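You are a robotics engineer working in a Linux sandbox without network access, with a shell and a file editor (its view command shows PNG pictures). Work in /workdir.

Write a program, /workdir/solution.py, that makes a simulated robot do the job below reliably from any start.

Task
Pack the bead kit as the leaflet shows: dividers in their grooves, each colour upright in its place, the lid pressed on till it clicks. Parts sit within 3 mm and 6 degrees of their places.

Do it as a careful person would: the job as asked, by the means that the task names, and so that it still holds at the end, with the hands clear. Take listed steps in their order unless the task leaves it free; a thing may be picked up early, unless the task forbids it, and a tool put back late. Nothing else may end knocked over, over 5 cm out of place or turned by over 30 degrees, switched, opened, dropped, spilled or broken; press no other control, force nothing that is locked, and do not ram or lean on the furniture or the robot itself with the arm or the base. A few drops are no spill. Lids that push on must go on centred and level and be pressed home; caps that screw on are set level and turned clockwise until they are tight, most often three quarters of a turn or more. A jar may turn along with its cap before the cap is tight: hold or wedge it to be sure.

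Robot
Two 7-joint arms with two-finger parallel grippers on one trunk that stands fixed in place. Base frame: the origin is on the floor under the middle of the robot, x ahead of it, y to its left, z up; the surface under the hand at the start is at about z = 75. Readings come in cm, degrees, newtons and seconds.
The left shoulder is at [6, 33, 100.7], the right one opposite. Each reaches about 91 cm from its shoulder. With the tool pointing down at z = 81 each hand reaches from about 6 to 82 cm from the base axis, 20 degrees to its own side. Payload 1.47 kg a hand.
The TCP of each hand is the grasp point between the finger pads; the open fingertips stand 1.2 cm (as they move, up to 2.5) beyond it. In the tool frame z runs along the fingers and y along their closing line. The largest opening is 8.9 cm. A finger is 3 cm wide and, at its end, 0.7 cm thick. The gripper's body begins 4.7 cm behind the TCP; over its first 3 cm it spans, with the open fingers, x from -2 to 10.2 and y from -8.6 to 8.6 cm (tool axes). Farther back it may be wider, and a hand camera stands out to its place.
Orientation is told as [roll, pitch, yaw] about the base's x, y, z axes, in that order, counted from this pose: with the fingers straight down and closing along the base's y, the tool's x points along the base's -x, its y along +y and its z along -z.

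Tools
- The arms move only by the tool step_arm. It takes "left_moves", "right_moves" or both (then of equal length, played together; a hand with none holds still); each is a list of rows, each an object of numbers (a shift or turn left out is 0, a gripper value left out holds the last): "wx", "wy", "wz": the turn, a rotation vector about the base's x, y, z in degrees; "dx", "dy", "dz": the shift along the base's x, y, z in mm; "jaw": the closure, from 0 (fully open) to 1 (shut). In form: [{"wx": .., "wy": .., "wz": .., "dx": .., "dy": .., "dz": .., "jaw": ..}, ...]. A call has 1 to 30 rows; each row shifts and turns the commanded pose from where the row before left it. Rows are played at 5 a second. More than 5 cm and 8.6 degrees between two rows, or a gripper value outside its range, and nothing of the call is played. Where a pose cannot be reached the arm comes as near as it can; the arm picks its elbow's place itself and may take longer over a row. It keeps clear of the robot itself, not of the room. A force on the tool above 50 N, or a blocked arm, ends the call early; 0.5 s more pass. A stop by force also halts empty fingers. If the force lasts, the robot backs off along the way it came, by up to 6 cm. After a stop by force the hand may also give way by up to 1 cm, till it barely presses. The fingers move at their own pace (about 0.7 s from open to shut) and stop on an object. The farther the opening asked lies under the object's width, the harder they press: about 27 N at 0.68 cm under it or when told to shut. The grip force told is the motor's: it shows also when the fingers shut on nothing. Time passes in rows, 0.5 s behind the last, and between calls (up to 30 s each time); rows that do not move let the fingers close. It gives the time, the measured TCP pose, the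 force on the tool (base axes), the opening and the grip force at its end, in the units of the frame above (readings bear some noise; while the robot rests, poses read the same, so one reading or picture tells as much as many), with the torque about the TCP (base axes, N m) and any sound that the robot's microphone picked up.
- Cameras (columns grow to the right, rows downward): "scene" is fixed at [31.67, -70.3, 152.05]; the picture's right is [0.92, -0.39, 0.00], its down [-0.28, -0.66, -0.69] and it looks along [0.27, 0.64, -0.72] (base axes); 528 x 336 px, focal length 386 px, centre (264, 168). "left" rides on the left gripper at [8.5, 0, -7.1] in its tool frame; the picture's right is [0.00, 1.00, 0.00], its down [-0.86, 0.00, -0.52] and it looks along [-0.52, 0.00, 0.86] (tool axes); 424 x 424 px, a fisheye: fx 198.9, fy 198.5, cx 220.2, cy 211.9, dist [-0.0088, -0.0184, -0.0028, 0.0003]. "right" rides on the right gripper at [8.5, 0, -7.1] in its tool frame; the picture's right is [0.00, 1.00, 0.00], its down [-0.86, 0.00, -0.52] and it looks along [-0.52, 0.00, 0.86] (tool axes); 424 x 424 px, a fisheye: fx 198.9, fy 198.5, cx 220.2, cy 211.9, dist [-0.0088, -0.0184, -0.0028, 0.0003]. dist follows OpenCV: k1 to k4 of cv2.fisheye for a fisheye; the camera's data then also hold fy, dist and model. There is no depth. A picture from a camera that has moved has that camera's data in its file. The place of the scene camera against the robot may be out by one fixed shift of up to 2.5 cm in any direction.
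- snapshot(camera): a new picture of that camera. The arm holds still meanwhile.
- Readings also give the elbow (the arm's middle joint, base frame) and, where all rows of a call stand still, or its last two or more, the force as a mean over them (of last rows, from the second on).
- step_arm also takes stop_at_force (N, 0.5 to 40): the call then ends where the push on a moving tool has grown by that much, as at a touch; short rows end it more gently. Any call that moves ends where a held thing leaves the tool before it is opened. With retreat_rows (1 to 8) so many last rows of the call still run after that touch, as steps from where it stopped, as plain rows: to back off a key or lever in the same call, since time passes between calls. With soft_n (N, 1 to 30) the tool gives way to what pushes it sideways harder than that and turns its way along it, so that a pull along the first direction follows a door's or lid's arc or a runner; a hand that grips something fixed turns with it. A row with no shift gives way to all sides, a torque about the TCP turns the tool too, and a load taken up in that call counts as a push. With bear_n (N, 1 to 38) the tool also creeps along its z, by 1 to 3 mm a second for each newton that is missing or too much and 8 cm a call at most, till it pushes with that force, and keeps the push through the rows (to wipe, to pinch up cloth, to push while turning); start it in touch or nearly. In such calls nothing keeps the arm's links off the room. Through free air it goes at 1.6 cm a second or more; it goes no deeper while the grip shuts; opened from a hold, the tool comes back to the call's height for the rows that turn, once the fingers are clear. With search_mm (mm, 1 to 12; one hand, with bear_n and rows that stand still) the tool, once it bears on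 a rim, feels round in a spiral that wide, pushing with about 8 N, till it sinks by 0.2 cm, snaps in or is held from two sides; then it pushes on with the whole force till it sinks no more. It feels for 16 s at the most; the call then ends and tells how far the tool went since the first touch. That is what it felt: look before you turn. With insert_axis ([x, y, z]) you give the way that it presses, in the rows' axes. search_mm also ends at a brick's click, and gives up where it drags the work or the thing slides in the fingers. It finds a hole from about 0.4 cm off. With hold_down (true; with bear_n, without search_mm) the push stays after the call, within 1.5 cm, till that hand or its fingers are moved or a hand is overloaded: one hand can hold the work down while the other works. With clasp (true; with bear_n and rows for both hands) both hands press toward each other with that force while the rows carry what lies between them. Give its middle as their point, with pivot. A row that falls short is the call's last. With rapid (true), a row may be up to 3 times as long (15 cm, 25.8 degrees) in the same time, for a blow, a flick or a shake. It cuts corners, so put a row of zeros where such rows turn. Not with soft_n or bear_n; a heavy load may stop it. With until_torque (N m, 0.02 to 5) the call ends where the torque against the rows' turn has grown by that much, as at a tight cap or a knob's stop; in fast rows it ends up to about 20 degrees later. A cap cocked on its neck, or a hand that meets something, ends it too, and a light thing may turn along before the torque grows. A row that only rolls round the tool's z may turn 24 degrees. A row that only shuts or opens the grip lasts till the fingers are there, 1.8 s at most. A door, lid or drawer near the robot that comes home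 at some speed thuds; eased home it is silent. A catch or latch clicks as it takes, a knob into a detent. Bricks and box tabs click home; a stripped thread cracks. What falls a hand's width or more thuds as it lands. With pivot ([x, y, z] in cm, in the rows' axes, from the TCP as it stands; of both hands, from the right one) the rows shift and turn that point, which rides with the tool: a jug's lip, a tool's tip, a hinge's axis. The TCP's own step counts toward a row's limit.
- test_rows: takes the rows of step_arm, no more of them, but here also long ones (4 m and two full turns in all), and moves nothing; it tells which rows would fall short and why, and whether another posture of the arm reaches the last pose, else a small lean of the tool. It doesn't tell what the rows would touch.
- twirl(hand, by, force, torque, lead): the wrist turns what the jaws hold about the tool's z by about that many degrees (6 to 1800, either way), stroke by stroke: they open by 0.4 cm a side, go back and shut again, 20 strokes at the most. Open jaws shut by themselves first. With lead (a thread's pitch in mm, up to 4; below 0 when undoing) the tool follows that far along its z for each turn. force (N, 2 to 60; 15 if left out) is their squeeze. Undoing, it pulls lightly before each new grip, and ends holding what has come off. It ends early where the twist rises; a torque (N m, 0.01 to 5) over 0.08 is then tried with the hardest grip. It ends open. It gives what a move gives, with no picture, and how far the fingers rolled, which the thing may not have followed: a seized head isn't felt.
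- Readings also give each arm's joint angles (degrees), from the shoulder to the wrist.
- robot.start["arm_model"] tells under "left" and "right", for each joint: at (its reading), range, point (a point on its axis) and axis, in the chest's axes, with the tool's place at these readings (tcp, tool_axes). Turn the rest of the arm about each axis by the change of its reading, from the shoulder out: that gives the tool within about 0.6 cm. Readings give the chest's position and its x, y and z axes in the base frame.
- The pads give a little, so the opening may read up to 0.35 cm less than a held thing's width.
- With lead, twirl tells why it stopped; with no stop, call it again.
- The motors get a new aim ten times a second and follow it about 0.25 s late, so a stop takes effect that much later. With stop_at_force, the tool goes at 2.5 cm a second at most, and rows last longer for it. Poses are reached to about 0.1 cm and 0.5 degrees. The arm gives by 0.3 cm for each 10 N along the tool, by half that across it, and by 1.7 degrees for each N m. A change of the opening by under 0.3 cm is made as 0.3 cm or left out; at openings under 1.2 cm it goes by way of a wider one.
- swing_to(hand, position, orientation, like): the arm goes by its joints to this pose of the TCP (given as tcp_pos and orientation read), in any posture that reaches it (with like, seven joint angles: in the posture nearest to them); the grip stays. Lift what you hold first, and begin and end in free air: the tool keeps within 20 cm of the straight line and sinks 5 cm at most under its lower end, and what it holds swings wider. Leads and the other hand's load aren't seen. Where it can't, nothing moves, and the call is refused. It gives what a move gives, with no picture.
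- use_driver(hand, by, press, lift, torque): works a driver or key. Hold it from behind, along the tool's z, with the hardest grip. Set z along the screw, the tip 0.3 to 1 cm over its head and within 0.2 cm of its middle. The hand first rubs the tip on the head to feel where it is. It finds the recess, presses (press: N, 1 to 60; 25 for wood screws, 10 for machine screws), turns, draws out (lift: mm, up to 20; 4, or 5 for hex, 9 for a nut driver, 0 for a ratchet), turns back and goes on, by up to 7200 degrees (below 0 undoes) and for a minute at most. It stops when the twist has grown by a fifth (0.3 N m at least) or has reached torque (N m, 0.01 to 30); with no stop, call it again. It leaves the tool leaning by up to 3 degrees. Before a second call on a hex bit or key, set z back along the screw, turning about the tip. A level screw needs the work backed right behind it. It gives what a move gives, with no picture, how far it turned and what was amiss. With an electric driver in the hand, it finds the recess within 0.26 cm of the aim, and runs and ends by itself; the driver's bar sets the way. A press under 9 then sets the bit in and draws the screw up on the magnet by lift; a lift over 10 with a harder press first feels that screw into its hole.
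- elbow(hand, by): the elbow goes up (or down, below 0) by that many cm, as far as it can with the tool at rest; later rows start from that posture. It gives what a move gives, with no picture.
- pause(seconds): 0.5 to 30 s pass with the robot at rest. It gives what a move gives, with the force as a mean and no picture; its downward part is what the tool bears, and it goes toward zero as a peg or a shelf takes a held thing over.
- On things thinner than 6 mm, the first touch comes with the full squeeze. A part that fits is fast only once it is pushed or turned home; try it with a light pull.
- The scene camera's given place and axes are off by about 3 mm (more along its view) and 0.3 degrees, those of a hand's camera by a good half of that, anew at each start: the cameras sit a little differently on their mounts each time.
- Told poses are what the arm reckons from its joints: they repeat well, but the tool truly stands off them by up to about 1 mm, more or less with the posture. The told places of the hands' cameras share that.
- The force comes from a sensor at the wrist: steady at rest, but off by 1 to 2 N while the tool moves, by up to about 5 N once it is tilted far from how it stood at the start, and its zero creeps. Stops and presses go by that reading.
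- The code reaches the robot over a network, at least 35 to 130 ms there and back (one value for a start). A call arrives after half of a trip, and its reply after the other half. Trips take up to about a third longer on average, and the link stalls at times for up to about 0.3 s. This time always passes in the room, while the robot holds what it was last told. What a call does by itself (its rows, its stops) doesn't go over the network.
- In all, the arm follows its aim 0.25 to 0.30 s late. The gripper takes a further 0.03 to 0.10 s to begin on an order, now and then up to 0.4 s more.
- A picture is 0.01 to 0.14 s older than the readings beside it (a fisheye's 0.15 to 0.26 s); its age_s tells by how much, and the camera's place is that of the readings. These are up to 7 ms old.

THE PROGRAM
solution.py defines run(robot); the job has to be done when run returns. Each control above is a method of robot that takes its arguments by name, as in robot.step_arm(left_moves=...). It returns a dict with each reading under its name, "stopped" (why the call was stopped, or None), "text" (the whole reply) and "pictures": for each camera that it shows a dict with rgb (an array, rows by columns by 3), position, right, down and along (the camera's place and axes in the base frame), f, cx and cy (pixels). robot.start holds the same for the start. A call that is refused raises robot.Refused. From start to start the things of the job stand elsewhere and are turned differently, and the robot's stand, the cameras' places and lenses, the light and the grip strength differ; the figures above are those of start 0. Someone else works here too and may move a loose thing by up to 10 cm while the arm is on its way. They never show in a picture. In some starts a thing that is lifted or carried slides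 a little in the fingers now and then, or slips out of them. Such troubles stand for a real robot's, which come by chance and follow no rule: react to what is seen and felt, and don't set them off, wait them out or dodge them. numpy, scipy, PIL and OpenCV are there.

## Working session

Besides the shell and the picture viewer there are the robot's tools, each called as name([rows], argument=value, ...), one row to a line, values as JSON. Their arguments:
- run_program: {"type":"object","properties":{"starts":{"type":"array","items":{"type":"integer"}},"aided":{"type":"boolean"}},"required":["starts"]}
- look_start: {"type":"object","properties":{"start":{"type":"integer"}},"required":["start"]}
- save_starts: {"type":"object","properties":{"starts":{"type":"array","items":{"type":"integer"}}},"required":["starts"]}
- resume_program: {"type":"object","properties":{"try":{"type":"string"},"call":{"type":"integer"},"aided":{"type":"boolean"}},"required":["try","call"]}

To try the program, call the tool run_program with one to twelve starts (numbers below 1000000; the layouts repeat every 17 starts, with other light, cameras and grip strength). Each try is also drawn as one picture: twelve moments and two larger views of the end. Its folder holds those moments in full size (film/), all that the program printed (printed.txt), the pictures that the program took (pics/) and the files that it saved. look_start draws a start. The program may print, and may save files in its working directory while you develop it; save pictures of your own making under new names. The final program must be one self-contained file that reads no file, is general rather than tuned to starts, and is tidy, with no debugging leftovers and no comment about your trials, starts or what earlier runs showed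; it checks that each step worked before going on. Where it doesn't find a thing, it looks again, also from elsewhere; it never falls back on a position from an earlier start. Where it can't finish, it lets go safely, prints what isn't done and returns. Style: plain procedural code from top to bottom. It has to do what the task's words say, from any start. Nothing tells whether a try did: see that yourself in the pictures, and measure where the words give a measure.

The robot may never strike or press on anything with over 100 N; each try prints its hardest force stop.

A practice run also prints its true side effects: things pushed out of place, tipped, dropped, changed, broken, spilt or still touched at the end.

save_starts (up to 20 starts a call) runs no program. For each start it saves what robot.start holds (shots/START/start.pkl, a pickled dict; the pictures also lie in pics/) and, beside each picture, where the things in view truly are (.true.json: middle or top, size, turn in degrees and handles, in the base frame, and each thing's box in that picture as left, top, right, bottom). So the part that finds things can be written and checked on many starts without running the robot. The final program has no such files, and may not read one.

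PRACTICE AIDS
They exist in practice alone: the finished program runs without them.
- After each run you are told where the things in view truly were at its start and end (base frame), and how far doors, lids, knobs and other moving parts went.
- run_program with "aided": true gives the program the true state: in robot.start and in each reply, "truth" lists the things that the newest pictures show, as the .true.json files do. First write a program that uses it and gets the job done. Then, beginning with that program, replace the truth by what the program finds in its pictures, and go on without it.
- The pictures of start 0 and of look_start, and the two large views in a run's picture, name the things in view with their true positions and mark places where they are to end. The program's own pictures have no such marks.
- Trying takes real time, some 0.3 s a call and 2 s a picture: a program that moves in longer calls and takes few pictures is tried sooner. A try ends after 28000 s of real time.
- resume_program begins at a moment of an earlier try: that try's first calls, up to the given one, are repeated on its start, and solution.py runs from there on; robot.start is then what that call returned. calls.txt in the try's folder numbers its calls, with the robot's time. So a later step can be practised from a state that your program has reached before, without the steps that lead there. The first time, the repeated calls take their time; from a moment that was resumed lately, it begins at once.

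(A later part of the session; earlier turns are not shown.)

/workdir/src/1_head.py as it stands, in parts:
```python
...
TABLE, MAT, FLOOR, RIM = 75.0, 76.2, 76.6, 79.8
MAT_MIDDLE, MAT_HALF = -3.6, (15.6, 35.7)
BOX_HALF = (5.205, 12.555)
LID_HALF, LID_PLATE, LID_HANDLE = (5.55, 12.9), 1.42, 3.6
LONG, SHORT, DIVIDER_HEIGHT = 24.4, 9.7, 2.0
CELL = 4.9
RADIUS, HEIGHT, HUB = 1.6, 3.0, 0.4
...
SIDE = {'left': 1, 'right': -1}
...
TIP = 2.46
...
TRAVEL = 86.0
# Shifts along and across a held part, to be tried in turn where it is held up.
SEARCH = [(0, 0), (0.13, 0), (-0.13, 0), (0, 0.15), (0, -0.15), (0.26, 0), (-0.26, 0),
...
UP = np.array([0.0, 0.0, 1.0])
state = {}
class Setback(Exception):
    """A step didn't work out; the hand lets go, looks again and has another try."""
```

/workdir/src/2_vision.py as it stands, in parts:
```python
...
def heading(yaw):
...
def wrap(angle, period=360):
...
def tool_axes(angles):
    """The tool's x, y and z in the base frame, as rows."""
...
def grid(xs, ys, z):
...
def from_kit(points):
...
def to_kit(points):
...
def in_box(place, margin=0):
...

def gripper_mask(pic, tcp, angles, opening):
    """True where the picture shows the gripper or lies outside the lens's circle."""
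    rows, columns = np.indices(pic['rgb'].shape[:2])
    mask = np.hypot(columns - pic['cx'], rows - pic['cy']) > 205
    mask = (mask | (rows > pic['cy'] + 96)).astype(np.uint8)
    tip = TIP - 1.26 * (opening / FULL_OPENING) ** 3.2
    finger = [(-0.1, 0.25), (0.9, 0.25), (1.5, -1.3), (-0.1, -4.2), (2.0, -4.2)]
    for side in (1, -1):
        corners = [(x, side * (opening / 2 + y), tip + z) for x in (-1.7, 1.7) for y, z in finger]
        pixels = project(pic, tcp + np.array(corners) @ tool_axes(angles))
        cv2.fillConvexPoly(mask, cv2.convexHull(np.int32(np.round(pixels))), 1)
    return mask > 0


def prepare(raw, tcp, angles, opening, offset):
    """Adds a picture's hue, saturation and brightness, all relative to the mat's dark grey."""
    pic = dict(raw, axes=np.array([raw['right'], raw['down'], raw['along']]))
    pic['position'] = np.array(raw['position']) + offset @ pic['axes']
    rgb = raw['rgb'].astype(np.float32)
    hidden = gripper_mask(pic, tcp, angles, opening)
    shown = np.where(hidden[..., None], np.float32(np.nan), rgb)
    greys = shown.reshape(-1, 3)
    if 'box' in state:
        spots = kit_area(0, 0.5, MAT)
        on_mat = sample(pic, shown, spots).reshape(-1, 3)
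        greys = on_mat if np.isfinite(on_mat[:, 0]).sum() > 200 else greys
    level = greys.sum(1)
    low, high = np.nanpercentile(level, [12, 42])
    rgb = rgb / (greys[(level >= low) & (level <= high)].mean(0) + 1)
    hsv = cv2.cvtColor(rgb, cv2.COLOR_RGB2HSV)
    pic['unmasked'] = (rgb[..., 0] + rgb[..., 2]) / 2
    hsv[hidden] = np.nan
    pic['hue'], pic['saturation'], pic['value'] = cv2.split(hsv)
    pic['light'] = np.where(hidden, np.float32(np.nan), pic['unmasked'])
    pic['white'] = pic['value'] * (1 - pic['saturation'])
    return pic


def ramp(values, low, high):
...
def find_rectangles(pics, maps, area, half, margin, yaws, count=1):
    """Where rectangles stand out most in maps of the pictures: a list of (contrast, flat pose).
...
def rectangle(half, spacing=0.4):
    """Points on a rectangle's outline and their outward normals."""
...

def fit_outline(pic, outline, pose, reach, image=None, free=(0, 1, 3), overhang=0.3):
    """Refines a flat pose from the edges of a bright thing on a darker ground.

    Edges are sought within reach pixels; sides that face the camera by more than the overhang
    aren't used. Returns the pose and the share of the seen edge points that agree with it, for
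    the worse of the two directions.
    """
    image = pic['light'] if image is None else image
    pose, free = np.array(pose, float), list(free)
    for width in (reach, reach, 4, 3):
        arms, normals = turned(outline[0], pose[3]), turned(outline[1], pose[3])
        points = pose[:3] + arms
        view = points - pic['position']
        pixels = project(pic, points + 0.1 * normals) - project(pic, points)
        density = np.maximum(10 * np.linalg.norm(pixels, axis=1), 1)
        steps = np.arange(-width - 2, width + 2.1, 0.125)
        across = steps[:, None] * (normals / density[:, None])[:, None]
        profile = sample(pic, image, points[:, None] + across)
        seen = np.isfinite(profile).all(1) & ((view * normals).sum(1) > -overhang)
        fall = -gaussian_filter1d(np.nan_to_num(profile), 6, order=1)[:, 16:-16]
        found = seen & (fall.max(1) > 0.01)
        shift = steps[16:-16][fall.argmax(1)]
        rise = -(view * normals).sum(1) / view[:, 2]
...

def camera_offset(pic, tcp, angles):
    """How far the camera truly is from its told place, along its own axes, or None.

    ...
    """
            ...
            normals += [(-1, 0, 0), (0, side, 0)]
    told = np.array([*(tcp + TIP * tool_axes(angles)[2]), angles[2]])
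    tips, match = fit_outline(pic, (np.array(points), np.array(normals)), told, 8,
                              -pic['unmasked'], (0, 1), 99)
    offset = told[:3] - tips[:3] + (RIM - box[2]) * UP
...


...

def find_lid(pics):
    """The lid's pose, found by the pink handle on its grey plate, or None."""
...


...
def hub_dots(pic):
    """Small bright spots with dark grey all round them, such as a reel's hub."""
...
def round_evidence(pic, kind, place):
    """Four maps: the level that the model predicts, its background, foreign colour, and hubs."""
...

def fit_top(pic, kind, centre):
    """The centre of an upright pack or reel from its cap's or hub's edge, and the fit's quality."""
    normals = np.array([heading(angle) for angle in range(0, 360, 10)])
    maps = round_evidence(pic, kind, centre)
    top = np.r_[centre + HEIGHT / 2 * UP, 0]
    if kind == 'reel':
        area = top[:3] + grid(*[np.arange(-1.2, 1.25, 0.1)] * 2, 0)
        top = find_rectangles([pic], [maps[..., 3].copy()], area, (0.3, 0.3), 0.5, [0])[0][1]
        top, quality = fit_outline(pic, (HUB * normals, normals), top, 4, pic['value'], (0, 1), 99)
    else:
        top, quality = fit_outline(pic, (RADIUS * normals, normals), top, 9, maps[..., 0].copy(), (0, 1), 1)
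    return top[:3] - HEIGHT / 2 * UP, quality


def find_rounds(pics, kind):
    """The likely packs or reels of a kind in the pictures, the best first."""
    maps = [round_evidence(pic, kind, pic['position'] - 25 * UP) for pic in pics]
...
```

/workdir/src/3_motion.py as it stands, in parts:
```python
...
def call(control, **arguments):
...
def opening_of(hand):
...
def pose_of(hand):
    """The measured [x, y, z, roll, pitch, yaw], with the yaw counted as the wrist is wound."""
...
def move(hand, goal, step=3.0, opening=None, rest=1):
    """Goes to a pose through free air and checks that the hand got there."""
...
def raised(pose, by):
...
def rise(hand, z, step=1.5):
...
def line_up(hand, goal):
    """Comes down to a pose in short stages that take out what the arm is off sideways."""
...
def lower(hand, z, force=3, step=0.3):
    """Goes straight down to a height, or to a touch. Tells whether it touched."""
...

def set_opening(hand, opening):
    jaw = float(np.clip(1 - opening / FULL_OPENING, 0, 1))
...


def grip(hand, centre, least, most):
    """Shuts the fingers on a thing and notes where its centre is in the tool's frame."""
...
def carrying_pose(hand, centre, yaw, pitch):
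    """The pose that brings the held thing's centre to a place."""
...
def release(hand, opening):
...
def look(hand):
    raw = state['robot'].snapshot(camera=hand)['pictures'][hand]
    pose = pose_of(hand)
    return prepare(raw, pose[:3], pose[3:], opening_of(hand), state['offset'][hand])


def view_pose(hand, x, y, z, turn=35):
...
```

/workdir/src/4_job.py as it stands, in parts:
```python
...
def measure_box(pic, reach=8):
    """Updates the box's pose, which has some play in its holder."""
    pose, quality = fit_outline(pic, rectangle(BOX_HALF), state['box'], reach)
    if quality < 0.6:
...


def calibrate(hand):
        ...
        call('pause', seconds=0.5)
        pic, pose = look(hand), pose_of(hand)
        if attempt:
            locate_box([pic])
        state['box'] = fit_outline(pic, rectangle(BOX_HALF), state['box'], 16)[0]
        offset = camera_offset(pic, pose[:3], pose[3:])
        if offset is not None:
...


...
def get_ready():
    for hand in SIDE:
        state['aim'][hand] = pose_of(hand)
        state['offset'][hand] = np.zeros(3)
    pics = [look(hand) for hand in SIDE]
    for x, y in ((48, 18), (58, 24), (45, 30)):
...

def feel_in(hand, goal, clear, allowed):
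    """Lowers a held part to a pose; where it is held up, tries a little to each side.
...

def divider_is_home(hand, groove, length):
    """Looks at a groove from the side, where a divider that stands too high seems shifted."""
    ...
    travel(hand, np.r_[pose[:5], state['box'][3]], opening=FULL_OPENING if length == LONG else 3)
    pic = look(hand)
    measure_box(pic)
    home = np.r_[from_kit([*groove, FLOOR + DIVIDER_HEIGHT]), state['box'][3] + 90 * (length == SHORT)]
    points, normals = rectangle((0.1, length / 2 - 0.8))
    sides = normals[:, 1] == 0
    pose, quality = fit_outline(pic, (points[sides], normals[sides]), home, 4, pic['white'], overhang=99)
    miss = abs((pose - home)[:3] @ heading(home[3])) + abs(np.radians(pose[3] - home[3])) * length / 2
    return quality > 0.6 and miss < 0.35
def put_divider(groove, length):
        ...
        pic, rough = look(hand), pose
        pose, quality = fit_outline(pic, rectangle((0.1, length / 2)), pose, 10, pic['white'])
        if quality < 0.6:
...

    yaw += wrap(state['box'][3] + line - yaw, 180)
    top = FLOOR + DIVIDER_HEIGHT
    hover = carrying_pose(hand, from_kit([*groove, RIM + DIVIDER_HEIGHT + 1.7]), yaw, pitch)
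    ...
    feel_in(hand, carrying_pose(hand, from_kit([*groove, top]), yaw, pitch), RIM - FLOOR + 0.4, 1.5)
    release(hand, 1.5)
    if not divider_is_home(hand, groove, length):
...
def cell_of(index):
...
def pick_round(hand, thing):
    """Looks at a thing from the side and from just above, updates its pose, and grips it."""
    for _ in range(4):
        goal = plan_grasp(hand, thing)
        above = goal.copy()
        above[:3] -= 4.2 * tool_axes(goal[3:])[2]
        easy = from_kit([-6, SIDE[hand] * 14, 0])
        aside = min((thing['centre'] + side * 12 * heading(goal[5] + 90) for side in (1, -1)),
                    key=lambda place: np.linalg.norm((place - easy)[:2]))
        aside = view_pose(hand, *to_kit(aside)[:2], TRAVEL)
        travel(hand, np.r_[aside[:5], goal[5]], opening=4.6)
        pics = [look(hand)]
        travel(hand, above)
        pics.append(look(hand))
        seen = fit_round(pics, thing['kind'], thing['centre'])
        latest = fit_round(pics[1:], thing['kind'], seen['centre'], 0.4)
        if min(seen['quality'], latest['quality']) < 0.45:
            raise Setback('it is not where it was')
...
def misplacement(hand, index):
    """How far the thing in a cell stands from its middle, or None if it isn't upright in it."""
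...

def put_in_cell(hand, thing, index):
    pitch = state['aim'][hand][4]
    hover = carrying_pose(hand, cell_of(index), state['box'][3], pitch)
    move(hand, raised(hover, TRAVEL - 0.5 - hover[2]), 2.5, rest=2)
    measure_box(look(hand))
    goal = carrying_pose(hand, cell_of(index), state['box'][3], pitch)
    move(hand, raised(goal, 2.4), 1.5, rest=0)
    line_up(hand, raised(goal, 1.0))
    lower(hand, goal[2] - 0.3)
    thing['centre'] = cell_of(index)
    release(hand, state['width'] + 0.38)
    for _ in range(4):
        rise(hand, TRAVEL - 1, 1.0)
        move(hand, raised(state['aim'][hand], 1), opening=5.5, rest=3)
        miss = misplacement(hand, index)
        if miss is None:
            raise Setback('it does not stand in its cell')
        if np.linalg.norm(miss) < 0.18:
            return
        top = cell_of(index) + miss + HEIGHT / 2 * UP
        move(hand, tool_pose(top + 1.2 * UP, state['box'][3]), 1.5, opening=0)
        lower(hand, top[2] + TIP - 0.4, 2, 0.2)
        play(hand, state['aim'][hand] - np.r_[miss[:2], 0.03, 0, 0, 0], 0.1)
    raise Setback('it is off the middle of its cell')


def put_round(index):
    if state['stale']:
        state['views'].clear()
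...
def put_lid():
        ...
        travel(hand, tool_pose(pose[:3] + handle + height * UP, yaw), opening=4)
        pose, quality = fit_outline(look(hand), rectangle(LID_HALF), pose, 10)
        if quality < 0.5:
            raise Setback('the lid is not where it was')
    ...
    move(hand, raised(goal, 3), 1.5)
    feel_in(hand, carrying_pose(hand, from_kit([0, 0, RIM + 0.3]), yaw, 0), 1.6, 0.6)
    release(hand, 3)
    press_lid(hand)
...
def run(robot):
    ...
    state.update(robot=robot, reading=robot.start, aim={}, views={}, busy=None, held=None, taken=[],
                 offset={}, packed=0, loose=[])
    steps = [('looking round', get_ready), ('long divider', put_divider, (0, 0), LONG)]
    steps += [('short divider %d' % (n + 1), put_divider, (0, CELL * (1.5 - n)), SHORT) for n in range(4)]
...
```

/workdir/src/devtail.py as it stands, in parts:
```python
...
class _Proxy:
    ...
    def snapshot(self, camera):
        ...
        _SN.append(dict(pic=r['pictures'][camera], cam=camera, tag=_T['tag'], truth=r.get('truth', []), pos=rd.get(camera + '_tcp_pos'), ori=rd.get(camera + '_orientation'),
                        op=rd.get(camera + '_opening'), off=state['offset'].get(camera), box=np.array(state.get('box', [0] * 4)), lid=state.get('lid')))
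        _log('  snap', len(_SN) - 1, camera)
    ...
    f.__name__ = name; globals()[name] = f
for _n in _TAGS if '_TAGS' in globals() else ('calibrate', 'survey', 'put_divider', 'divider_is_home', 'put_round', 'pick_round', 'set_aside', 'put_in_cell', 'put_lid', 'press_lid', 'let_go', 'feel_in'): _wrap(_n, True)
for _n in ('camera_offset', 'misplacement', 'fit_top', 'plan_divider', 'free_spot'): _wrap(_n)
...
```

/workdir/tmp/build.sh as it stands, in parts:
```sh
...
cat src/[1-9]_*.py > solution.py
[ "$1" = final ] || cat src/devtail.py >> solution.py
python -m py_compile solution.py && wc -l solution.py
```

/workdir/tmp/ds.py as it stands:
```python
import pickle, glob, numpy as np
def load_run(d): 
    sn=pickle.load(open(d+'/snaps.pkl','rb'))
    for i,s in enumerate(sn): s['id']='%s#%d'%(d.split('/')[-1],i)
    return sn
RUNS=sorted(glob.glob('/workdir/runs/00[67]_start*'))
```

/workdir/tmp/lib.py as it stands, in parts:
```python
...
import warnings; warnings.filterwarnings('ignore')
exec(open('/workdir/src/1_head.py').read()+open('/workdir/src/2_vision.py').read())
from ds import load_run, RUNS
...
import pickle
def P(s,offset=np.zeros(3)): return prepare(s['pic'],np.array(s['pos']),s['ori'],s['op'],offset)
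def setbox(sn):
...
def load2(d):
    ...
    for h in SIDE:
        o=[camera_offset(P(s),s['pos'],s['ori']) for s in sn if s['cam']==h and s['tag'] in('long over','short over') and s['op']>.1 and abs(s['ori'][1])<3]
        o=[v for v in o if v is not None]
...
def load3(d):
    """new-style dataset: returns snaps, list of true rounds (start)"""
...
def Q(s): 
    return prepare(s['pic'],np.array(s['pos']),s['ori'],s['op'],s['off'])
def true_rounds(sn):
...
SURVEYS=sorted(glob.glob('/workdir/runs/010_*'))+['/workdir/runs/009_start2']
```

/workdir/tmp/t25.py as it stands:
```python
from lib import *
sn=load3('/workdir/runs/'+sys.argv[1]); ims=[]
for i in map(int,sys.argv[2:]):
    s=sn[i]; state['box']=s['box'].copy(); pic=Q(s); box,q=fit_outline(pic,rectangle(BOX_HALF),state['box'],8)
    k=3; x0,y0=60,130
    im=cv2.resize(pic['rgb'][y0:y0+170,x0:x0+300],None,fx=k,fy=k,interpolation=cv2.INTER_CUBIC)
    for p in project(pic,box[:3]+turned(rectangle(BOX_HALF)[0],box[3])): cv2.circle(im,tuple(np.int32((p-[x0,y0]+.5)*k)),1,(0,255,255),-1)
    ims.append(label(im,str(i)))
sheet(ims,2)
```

View /workdir/tmp/a.png

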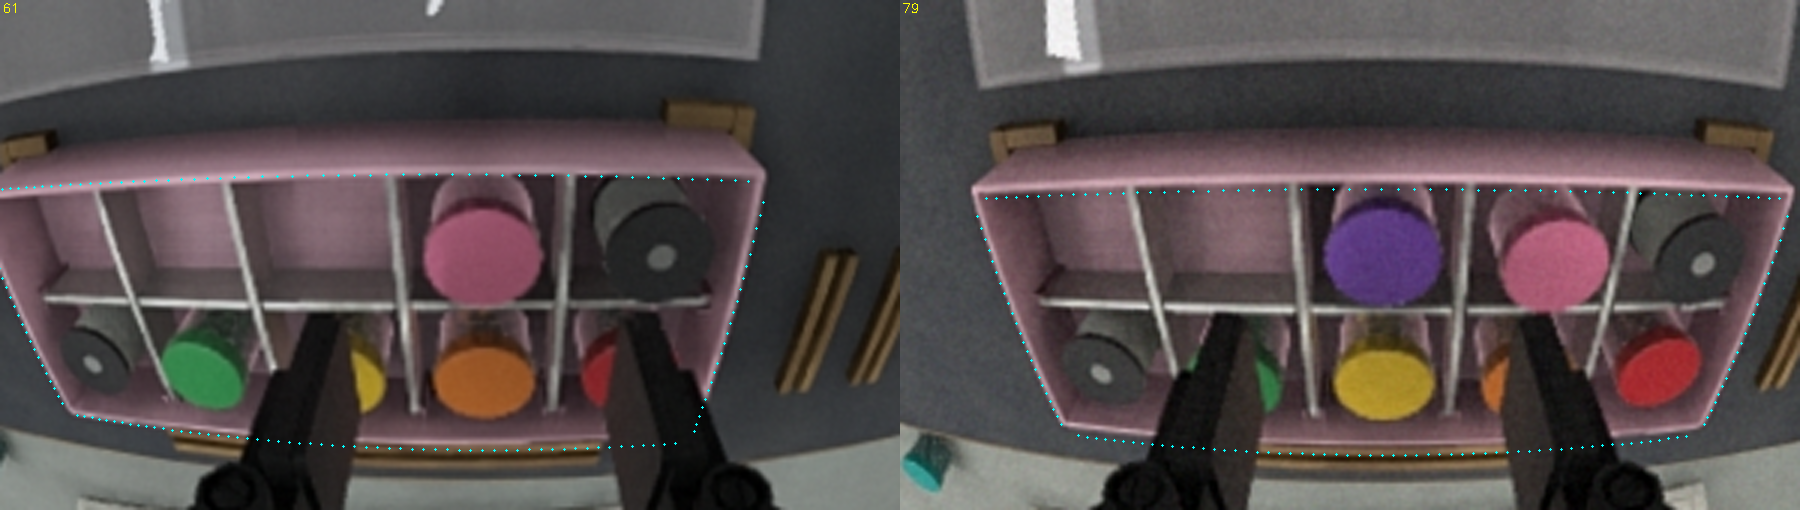

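```bash
cd /workdir && python - <<'E'
p='src/2_vision.py'; s=open(p).read()
s=s.replace("pic['unmasked'] = (rgb[..., 0] + rgb[..., 2]) / 2","pic['unmasked'] = np.minimum(rgb[..., 0], rgb[..., 2])")
s=s.replace("""        seen = np.isfinite(profile).all(1) & ((view * normals).sum(1) > -overhang)
""","""        facing = (view * normals).sum(1) < -overhang
        seen = np.isfinite(profile).all(1) & (facing == (arms[:, 2] < 0))
""")
s=s.replace('''    Edges are sought within reach pixels; sides that face the camera by more than the overhang
    aren't used. Returns''','''    Edges are sought within reach pixels. Of sides that face the camera by more than the overhang
    only the foot is used, if the outline has one. Returns''')
s=s.replace('''def fit_outline(pic,''','''def box_outline():
    points, normals = rectangle(BOX_HALF)
    foot = points - FOOT[0] * normals - FOOT[1] * UP
    return np.r_[points, foot], np.r_[normals, normals]


def fit_outline(pic,''')
s=s.replace("fit_outline(pic, rectangle(BOX_HALF)","fit_outline(pic, box_outline()")
open(p,'w').write(s)
p='src/1_head.py'; s=open(p).read()
s=s.replace("BOX_HALF = (5.205, 12.555)\n","BOX_HALF = (5.205, 12.555)\nFOOT = [0,3.6]\n")
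open(p,'w').write(s)
E
sed -i 's/fit_outline(pic, rectangle(BOX_HALF)/fit_outline(pic, box_outline()/' src/4_job.py; sed -i 's/fit_outline(pic,rectangle(BOX_HALF)/fit_outline(pic,box_outline()/' tmp/t2[125].py; cd tmp; cat > t26.py <<'E'
from lib import *
np.set_printoptions(suppress=True,linewidth=200,precision=2)
rows=[]
for r in sys.argv[1:]:
  sn=load3('/workdir/runs/'+r)
  for i,s in enumerate(sn):
    if s['tag'] not in('put_in_cell','divider_is_home','calibrate','put_divider') or np.linalg.norm(s['off'])==0: continue
    state['box']=s['box'].copy(); 
    if not in_box(np.array(s['pos']),1): continue
    pic=Q(s); b0,q0=fit_outline(pic,rectangle(BOX_HALF),s['box'],8)
    P_,N_=box_outline(); k=(P_[:,2]<0)&(N_[:,0]<-.5)
    b1,q1=fit_outline(pic,(P_[k],N_[k]),b0,8,free=(0,))
    b2,q2=fit_outline(pic,box_outline(),s['box'],8)
    D=[t['centre'] for t in s['truth'] if 'divider' in t['name'] and t['centre'][2]<77.8 and in_box(np.array(t['centre']))]
    if len(D)==5: rows.append([to_kit(pic['position'])[0],b0[0]-np.mean(D,0)[0],b1[0]-np.mean(D,0)[0],b2[0]-np.mean(D,0)[0],b0[3],b2[3],q0,q1,q2])
  rows=np.array(rows)
  for k in (rows[:,0]<-9,rows[:,0]>=-9):
    if k.any(): print(r,k.sum(),'mean',rows[k].mean(0),'sd',rows[k].std(0)[1:6],'minq',rows[k].min(0)[6:])
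  rows=[]
E
python t26.py 009_start2 011_start4
```

```text
009_start2 1 mean [-10.1    0.07   1.32   1.31  -0.01   0.19   1.     0.93   0.69] sd [0. 0. 0. 0. 0.] minq [1.   0.93 0.69]
009_start2 21 mean [-5.69  0.03  0.05  0.05  0.12  0.16  0.91  0.88  0.95] sd [0.05 0.05 0.05 0.12 0.11] minq [0.77 0.   0.77]
011_start4 17 mean [-11.17   0.05   1.29   0.8   -0.17  -1.24   0.9    0.92   0.56] sd [0.12 0.52 0.48 0.23 2.09] minq [0.62 0.59 0.35]
011_start4 11 mean [-6.29 -0.01  0.14  0.06 -0.04 -0.    0.91  0.65  0.74] sd [0.03 0.08 0.04 0.07 0.38] minq [0.78 0.53 0.64]
```

```bash
cd /workdir && for k in 2 4; do sed -i "s/    pic\['light'\] = np.where(hidden.*/    pic['light'] = np.where(hidden, np.float32(np.nan), pic['unmasked'] + $k * ((rgb[..., 0] + rgb[..., 2]) \/ 2 - rgb[..., 1]))/" src/2_vision.py; (cd tmp; python t26.py 009_start2 011_start4); done
```

```text
009_start2 1 mean [-10.1    0.07   1.3    0.16  -0.    -0.16   1.     0.83   0.82] sd [0. 0. 0. 0. 0.] minq [1.   0.83 0.82]
009_start2 21 mean [-5.69  0.03  0.05  0.04  0.12  0.15  0.91  0.89  0.95] sd [0.05 0.05 0.05 0.11 0.1 ] minq [0.77 0.   0.81]
011_start4 17 mean [-11.17  -0.02   0.34   0.12  -0.12  -0.22   0.97   0.77   0.78] sd [0.05 0.48 0.13 0.1  0.37] minq [0.87 0.37 0.34]
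011_start4 11 mean [-6.29 -0.01  0.07  0.04 -0.04 -0.06  0.91  0.75  0.82] sd [0.03 0.03 0.03 0.07 0.19] minq [0.78 0.58 0.66]
009_start2 1 mean [-10.1    0.07   0.17   0.14   0.    -0.01   1.     0.76   0.85] sd [0. 0. 0. 0. 0.] minq [1.   0.76 0.85]
009_start2 21 mean [-5.69  0.03  0.04  0.04  0.13  0.15  0.91  0.89  0.96] sd [0.05 0.05 0.05 0.11 0.1 ] minq [0.77 0.   0.86]
011_start4 17 mean [-11.17  -0.02   0.13   0.07  -0.09  -0.06   1.     0.77   0.86] sd [0.04 0.14 0.03 0.11 0.11] minq [1.   0.58 0.78]
011_start4 11 mean [-6.29 -0.01  0.06  0.04 -0.06 -0.03  0.92  0.82  0.85] sd [0.03 0.03 0.02 0.06 0.08] minq [0.78 0.69 0.72]
```

```bash
cd /workdir && python - <<'E'
import re
p='src/2_vision.py'; s=open(p).read()
s=s.replace("""        facing = (view * normals).sum(1) < -overhang
        seen = np.isfinite(profile).all(1) & (facing == (arms[:, 2] < 0))
""","""        seen = np.isfinite(profile).all(1) & ((view * normals).sum(1) > -overhang)
""")
s=s.replace('''    Edges are sought within reach pixels. Of sides that face the camera by more than the overhang
    only the foot is used, if the outline has one. Returns''','''    Edges are sought within reach pixels; sides that face the camera by more than the overhang
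    aren't used. Returns''')
a=s.index('def box_outline():'); b=s.index('def fit_outline(')
s=s[:a]+s[b:]
a=s.index("    pic['unmasked'] ="); b=s.index("    return pic\n")
s=s[:a]+'''    hsv[hidden] = np.nan
    pic['hue'], pic['saturation'], pic['value'] = cv2.split(hsv)
    pic['white'] = pic['value'] * (1 - pic['saturation'])
    pic['dark'] = -rgb.mean(2)
    pic['rosy'] = pic['white'] + rgb @ np.float32([2, -4, 2])
'''+s[b:]
s=s.replace("def fit_outline(pic, outline, pose, reach, image=None, free=(0, 1, 3), overhang=0.3):","def fit_outline(pic, image, outline, pose, reach, free=(0, 1, 3), overhang=0.3):")
s=s.replace("    image = pic['light'] if image is None else image\n","")
s=s.replace("fit_outline(pic, box_outline(), state['box'], 14, free=(0, 1, 2, 3))","fit_box(pic, 14, free=(0, 1, 2, 3))")
s=s.replace("""fit_outline(pic, (np.array(points), np.array(normals)), told, 8,
                              -pic['unmasked'], (0, 1), 99)""","""fit_outline(pic, pic['dark'], np.array([points, normals]), told, 8, (0, 1), 99)""")
s=s.replace("fit_outline(pic, (HUB * normals, normals), top, 4, pic['value'], (0, 1), 99)","fit_outline(pic, pic['value'], (HUB * normals, normals), top, 4, (0, 1), 99)")
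s=s.replace("fit_outline(pic, (RADIUS * normals, normals), top, 9, maps[..., 0].copy(), (0, 1), 1)","fit_outline(pic, maps[..., 0].copy(), (RADIUS * normals, normals), top, 9, (0, 1), 1)")
s=s.replace('''def camera_offset(''','''def fit_box(pic, reach, free=(0, 1, 3)):
    return fit_outline(pic, pic['rosy'], rectangle(BOX_HALF), state['box'], reach, free)


def camera_offset(''')
open(p,'w').write(s)
p='src/1_head.py'; s=open(p).read()
s=s.replace("FOOT = [0,3.6]\n","")
open(p,'w').write(s)
p='src/4_job.py'; s=open(p).read()
s=s.replace("fit_outline(pic, box_outline(), state['box'], reach)","fit_box(pic, reach)").replace("fit_outline(pic, box_outline(), state['box'], 16)","fit_box(pic, 16)")
s=s.replace("fit_outline(pic, (points[sides], normals[sides]), home, 4, pic['white'], overhang=99)","fit_outline(pic, pic['white'], (points[sides], normals[sides]), home, 4, overhang=99)")
s=s.replace("fit_outline(pic, rectangle((0.1, length / 2)), pose, 10, pic['white'])","fit_outline(pic, pic['white'], rectangle((0.1, length / 2)), pose, 10)")
s=s.replace("        pose, quality = fit_outline(look(hand), rectangle(LID_HALF), pose, 10)\n","        pic = look(hand)\n        pose, quality = fit_outline(pic, pic['white'], rectangle(LID_HALF), pose, 10)\n")
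open(p,'w').write(s)
E
cd tmp; sed -i "s/fit_outline(pic,box_outline(),state\['box'\],8)/fit_box(pic,8)/" t21.py t22.py t25.py; cat > t27.py <<'E'
from lib import *
np.set_printoptions(suppress=True,linewidth=200,precision=2)
for d in SURVEYS:
    sn=load3(d); out=d[-7:]
    for j,s in enumerate(sn):
        if s['tag']!='calibrate': continue
        state['box']=s['box'].copy(); pic=Q(s); state['box']=fit_box(pic,16)[0]
        X,Y,_=[t for s in sn for t in s['truth'] if 'long' in t['name']][0]['centre']
        o=camera_offset(pic,np.array(s['pos']),s['ori']); old=sn[j+1]['off']
        b=fit_box(prepare(s['pic'],np.array(s['pos']),s['ori'],s['op'],o),8)[0]
        out+=' | %s new-old %s box err %s'%(s['cam'][0],o-old,b[[0,1,3]]-[X-9.5,Y,0])
    print(out)
E
python t27.py; python t21.py 011_start4 | cut -d' ' -f1-14 | tail -11
```

```text
start11 | l new-old [ 0.   -0.   -0.01] box err [-0.09  0.04  0.2 ] | r new-old [-0.    0.   -0.01] box err [-0.02 -0.04  0.04]
start13 | l new-old [-0. -0. -0.] box err [-0.07 -0.02  0.13] | r new-old [ 0. -0. -0.] box err [-0.05 -0.03  0.34]
start14 | l new-old [-0. -0. -0.] box err [ 0.05 -0.11  0.6 ] | r new-old [ 0.  0. -0.] box err [-0.09  0.11  0.13]
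start15 | l new-old [0. 0. 0.] box err [-0.12 -0.    0.18] | r new-old [-0.  0. -0.] box err [-0.01  0.03  0.06]
start16 | l new-old [ 0. -0. -0.] box err [-0.04  0.02 -0.11] | r new-old [-0.  0. -0.] box err [-0.17  0.02  0.21]
_start3 | l new-old [-0.  0. -0.] box err [-0.05 -0.    0.22] | r new-old [-0.  0. -0.] box err [-0.09  0.12 -0.3 ]
_start4 | l new-old [ 0.  0. -0.] box err [-0.04  0.02 -0.21] | r new-old [-0. -0. -0.] box err [-0.02 -0.   -0.15]
_start5 | l new-old [-0. -0. -0.] box err [-0.1 -0.1 -0.2] | r new-old [-0. -0. -0.] box err [-0.09 -0.02 -0.14]
_start7 | l new-old [ 0.   -0.   -0.01] box err [-0.06 -0.13 -0.11] | r new-old [ 0.   -0.   -0.01] box err [ 0.03 -0.1   0.11]
_start8 | l new-old [-0.   -0.   -0.01] box err [-0.08  0.03 -0.05] | r new-old [-0.  0.  0.] box err [-0.12 -0.1   0.11]
_start2 | l new-old [ 0. -0. -0.] box err [ 0.02 -0.1   0.11] | r new-old [ 0. -0. -0.] box err [-0.01  0.04 -0.27]
49 right reel q1.00 err [ 0.07 -0.  ] miss [-0.12  0.01]
57 left reel q1.00 err [0.06 0.04] miss [ 0.16 -0.04] box-div [-0.06 
61 left pink q0.40 err [-0.1  -0.03] miss [ 0.14 -0.02] box-div [-0.05
75 right pink q0.73 err [-0.04 -0.08] miss [ 0.23 -0.03] box-div [ 0.03
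79 right purple q1.00 err [-0.02 -0.02] miss [0.03 0.02] box-div [-0.08 -0. 
80 right purple q1.00 err [-0.12 -0.07] miss [ 0.19 -0.01] box-div [-0.04 -0.02]
81 right purple q0.93 err [-0.01 -0.01] miss [0.   0.05] box-div [
82 right purple q1.00 err [-0.03 -0.  ] miss [0.2  0.03] box-div
90 right blue q1.00 err [-0.03 -0.08] miss [ 0.27 -0.07] box-div [-0.02 
91 right blue q1.00 err [-0.02 -0.07] miss [ 0.31 -0.04] box-div [-0.03 -0.
95 right teal q1.00 err [-0.05 -0.  ] miss [0.02 0.01] box-div [-0.01
```

```bash
cd /workdir && python - <<'E'
p='src/2_vision.py'; s=open(p).read()
a=s.index('def fit_top('); b=s.index('def find_rounds(')
s=s[:a]+'''def fit_top(pic, kind, centre):
    """The centre of an upright pack or reel from its cap's or hub's edge, and the fit's quality."""
    if kind == 'reel':
        radius, image, marks = HUB, pic['value'], hub_dots(pic)
    else:
        radius, image = RADIUS, pic['value'] * pic['saturation']
        marks = ramp(round_evidence(pic, kind, centre)[..., 0], 0.6, 1) * image
    area = centre + grid(*[np.arange(-3.5, 3.55, 0.1)] * 2, HEIGHT / 2)
    [(contrast, top)] = find_rectangles([pic], [marks], area, (0.8 * radius,) * 2, radius / 2, [0])
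    normals = np.array([heading(angle) for angle in range(0, 360, 10)])
    top, quality = fit_outline(pic, image, (radius * normals, normals), top, 6, (0, 1),
                               99 if kind == 'reel' else 1)
    return top[:3] - HEIGHT / 2 * UP, quality * (contrast > 0.1)


'''+s[b:]
open(p,'w').write(s)
E
cd tmp; python t21.py 011_start4 | sed 's/box-div.*//' | paste - - ; python t21.py 009_start2 | sed 's/box-div.*//' | paste - -
```

```text
32 right red q1.00 err [-0.   -0.02] miss [-0.19 -0.06] 	33 right red q1.00 err [-0.04 -0.03] miss [-0.2  -0.06] 
37 left orange q1.00 err [-0.07 -0.01] miss [ 0.   -0.07] 	41 right yellow q1.00 err [-0.08 -0.05] miss [-0.1  -0.09] 
45 left green q1.00 err [-0.18 -0.02] miss [-0.01 -0.04] 	49 right reel q1.00 err [ 0.07 -0.  ] miss [-0.12  0.01] 
57 left reel q1.00 err [0.06 0.04] miss [ 0.16 -0.04] 	61 left pink q1.00 err [-0.09 -0.  ] miss [0.16 0.01] 
75 right pink q1.00 err [-0.05 -0.08] miss [ 0.21 -0.03] 	79 right purple q1.00 err [-0.07 -0.01] miss [-0.02  0.03] 
80 right purple q1.00 err [-0.13 -0.05] miss [0.18 0.  ] 	81 right purple q1.00 err [-0.06 -0.02] miss [-0.05  0.04] 
82 right purple q1.00 err [-0.07 -0.  ] miss [0.16 0.03] 	90 right blue q1.00 err [-0.07 -0.08] miss [ 0.22 -0.07] 
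91 right blue q1.00 err [-0.09 -0.07] miss [ 0.24 -0.04] 	95 right teal q1.00 err [-0.11  0.01] miss [-0.04  0.02] 
32 left red q1.00 err [-0.07 -0.09] miss [ 0.02 -0.03] 	33 left red q0.20 err [-0.02 -0.09] miss [-0.15 -0.02] 
37 left orange q1.00 err [-0.07 -0.11] miss [ 0.02 -0.02] 	49 left orange q1.00 err [-0.06 -0.08] miss [-0.09  0.  ] 
53 right yellow q1.00 err [-0.09  0.04] miss [-0.04 -0.02] 	65 left yellow q1.00 err [-0.01 -0.15] miss [ 0.01 -0.06] 
69 left green q1.00 err [-0.05 -0.14] miss [-0.08 -0.07] 	70 left green q0.80 err [-0.1  -0.08] miss [-0.58 -0.02] 
82 left green q1.00 err [-0.03 -0.08] miss [-0.   -0.08] 	83 left green q0.80 err [-0.12 -0.12] miss [-0.55 -0.04] 
95 left green q1.00 err [-0.03 -0.12] miss [-0.17 -0.02] 	99 left reel q1.00 err [ 0.02 -0.07] miss [-0.01  0.11] 
```

```bash
cd /workdir && python - <<'E'
p='src/2_vision.py'; s=open(p).read()
s=s.replace("radius, image = RADIUS, pic['value'] * pic['saturation']","radius, image = RADIUS - 0.05, pic['value'] * pic['saturation']")
s=s.replace('''def find_lid(pics):''','''def fit_divider_sides(pic, pose, length, free=(0, 1, 3)):
    """Refines a divider's pose from the two long sides of its top edge."""
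    points, normals = rectangle((0.1, length / 2), 0.2)
    sides = normals[:, 1] == 0
    return fit_outline(pic, pic['white'], (points[sides], normals[sides]), pose, 4, free, 99)


def find_lid(pics):''')
s=s.replace("def camera_offset(pic, tcp, angles):","def camera_offset(pic):")
s=s.replace("""    told = np.array([*(tcp + TIP * tool_axes(angles)[2]), angles[2]])
""","""    told = np.r_[pic['tool'][:3] + TIP * tool_axes(pic['tool'][3:])[2], pic['tool'][5]]
""")
s=s.replace("def prepare(raw, tcp, angles, opening, offset):","def prepare(raw, tool, opening, offset):")
s=s.replace("pic = dict(raw, axes=","pic = dict(raw, tool=tool, axes=").replace("gripper_mask(pic, tcp, angles, opening)\n    shown","gripper_mask(pic, opening)\n    shown")
s=s.replace("def gripper_mask(pic, tcp, angles, opening):","def gripper_mask(pic, opening):").replace("tcp + np.array(corners) @ tool_axes(angles))","pic['tool'][:3] + np.array(corners) @ tool_axes(pic['tool'][3:]))")
open(p,'w').write(s)

p='src/1_head.py'; s=open(p).read()
a=s.index('# Shifts along and across'); b=s.index('UP = ')
s=s[:a]+s[b:]
open(p,'w').write(s)

p='src/3_motion.py'; s=open(p).read()
s=s.replace('''    raw = state['robot'].snapshot(camera=hand)['pictures'][hand]
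    pose = pose_of(hand)
    return prepare(raw, pose[:3], pose[3:], opening_of(hand), state['offset'][hand])
''','''    raw = state['robot'].snapshot(camera=hand)['pictures'][hand]
    tool = pose_of(hand)
    tool[:3] = raw['position'] - state['mount'][hand] @ tool_axes(tool[3:])
    return prepare(raw, tool, opening_of(hand), state['offset'][hand])
''')
s=s.replace('''def set_opening(''','''def wiggle(hand, goal, size):
    """Bears down lightly while sweeping about a pose, along and across the fingers."""
    swing = size * np.array([0.5, 1, 0.5, 0, -0.5, -1, -0.5, 0])[:, None]
    path = goal[:3] + np.r_[swing * heading(goal[5]), swing * heading(goal[5] + 90), np.zeros((4, 3))]
    steps = np.diff(np.r_[[state['aim'][hand][:3]], path], axis=0) * 10
    rows = [{'dx': float(dx), 'dy': float(dy)} for dx, dy, _ in steps]
    stopped = call('step_arm', **{hand + '_moves': rows}, bear_n=3)
    state['aim'][hand][:3] = [*goal[:2], pose_of(hand)[2]]
    if stopped:
        state['aim'][hand] = pose_of(hand)
        raise Setback('it is stuck')


def feel_in(hand, goal, clear, allowed):
    """Lowers a held part to a pose, wiggling it where it is held up. Tells whether it went in.

    The part is clear of everything at that far above the pose, and in when it stops within the
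    allowed height of it.
    """
    move(hand, raised(goal, clear + 1.2), 1.5, rest=0)
    line_up(hand, raised(goal, clear))
    lower(hand, goal[2] - 0.3)
    for size in (0.12, 0.2, 0.2, 0.3):
        if pose_of(hand)[2] > goal[2] + allowed:
            wiggle(hand, goal, size)
    return pose_of(hand)[2] <= goal[2] + allowed


def set_opening(''')
open(p,'w').write(s)

p='src/4_job.py'; s=open(p).read()
a=s.index('def feel_in('); b=s.index('def divider_is_home(')
s=s[:a]+s[b:]
s=s.replace("""        pic, pose = look(hand), pose_of(hand)
""","""        pic = look(hand)
""").replace("camera_offset(pic, pose[:3], pose[3:])","camera_offset(pic)")
s=s.replace("""    for hand in SIDE:
        state['aim'][hand] = pose_of(hand)
        state['offset'][hand] = np.zeros(3)
    pics""","""    state['offset'] = {hand: np.zeros(3) for hand in SIDE}
    pics""")
s=s.replace("""                 offset={}, packed=0, loose=[])
""","""                 mount={}, packed=0, loose=[])
    for hand in SIDE:
        state['aim'][hand] = pose = pose_of(hand)
        state['mount'][hand] = tool_axes(pose[3:]) @ (robot.start['pictures'][hand]['position'] - pose[:3])
""")
s=s.replace("""    points, normals = rectangle((0.1, length / 2 - 0.8))
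    sides = normals[:, 1] == 0
    pose, quality = fit_outline(pic, pic['white'], (points[sides], normals[sides]), home, 4, overhang=99)
""","""    pose, quality = fit_divider_sides(pic, home, length - 1.6)
""")
a=s.index("    yaw += wrap(state['box'][3] + line - yaw, 180)\n    top ="); b=s.index("    release(hand, 1.5)")
s=s[:a]+'''    for _ in range(4):
        yaw += wrap(state['box'][3] + line - yaw, 180)
        hover = carrying_pose(hand, from_kit([*groove, RIM + DIVIDER_HEIGHT + 1.7]), yaw, pitch)
        rise(hand, hover[2], 1.0)
        move(hand, hover, 2.0, rest=3)
        pic = look(hand)
        measure_box(pic)
        home = from_kit([*groove, FLOOR + DIVIDER_HEIGHT])
        if length == SHORT:
            crossing, quality = fit_divider_sides(pic, np.r_[home, state['box'][3]], 7, (0,))
            home += np.clip(crossing[:3] - home, -0.2, 0.2) * 0.7 * (quality > 0.5)
        yaw += wrap(state['box'][3] + line - yaw, 180)
        if feel_in(hand, carrying_pose(hand, home, yaw, pitch), RIM - FLOOR + 0.4, 1.5):
            break
'''+s[b:]
a=s.index("def put_in_cell("); b=s.index("def put_round(")
s=s[:a]+'''def put_in_cell(hand, thing, index):
    """Stands the held thing in its cell, and takes it up again while it is off the middle."""
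    hover = carrying_pose(hand, cell_of(index), state['box'][3], 0)
    move(hand, raised(hover, TRAVEL - 0.5 - hover[2]), 2.5, rest=3)
    measure_box(look(hand))
    for allowed in (0.16, 0.18, 0.2, 0.22, 0.25):
        goal = carrying_pose(hand, cell_of(index), state['box'][3], 0)
        move(hand, raised(goal, 2.4), 1.5, rest=0)
        line_up(hand, raised(goal, 1.0))
        lower(hand, goal[2] - 0.3)
        seat, slack = pose_of(hand), state['width'] + 0.38
        release(hand, slack)
        rise(hand, TRAVEL - 1, 1.0)
        move(hand, raised(state['aim'][hand], 1), opening=5.5, rest=3)
        miss = misplacement(hand, index)
        if miss is None or np.linalg.norm(miss) > 0.9:
            raise Setback('it does not stand in its cell')
        if np.linalg.norm(miss) < allowed:
            return
        seat[2] = max(seat[2], goal[2])
        move(hand, raised(seat, 2.2), 1.5, slack, rest=2)
        line_up(hand, raised(seat, 1.1))
        lower(hand, seat[2])
        grip(hand, cell_of(index) + miss, 2.6, 3.6)
    raise Setback('it is off the middle of its cell')


'''+s[b:]
s=s.replace("""    feel_in(hand, carrying_pose(hand, from_kit([0, 0, RIM + 0.3]), yaw, 0), 1.6, 0.6)
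""","""    feel_in(hand, goal, 1.6, 0.6)
""")
open(p,'w').write(s)
p='src/devtail.py'; s=open(p).read()
s=s.replace("'let_go', 'feel_in')","'let_go', 'feel_in', 'wiggle')").replace("off=state['offset'].get(camera)","off=state['offset'].get(camera), mount=state['mount'][camera]")
open(p,'w').write(s)
p='tmp/lib.py'; s=open(p).read()
s=s.replace("prepare(s['pic'],np.array(s['pos']),s['ori'],s['op'],offset)","prepare(s['pic'],np.r_[s['pos'],s['ori']],s['op'],offset)").replace("prepare(s['pic'],np.array(s['pos']),s['ori'],s['op'],s['off'])","prepare(s['pic'],np.r_[s['pos'],s['ori']],s['op'],s['off'])").replace("camera_offset(P(s),s['pos'],s['ori'])","camera_offset(P(s))")
open(p,'w').write(s)
E
tmp/build.sh; python -m pyflakes solution.py 2>/dev/null | head
```

```text
1174 solution.py
```

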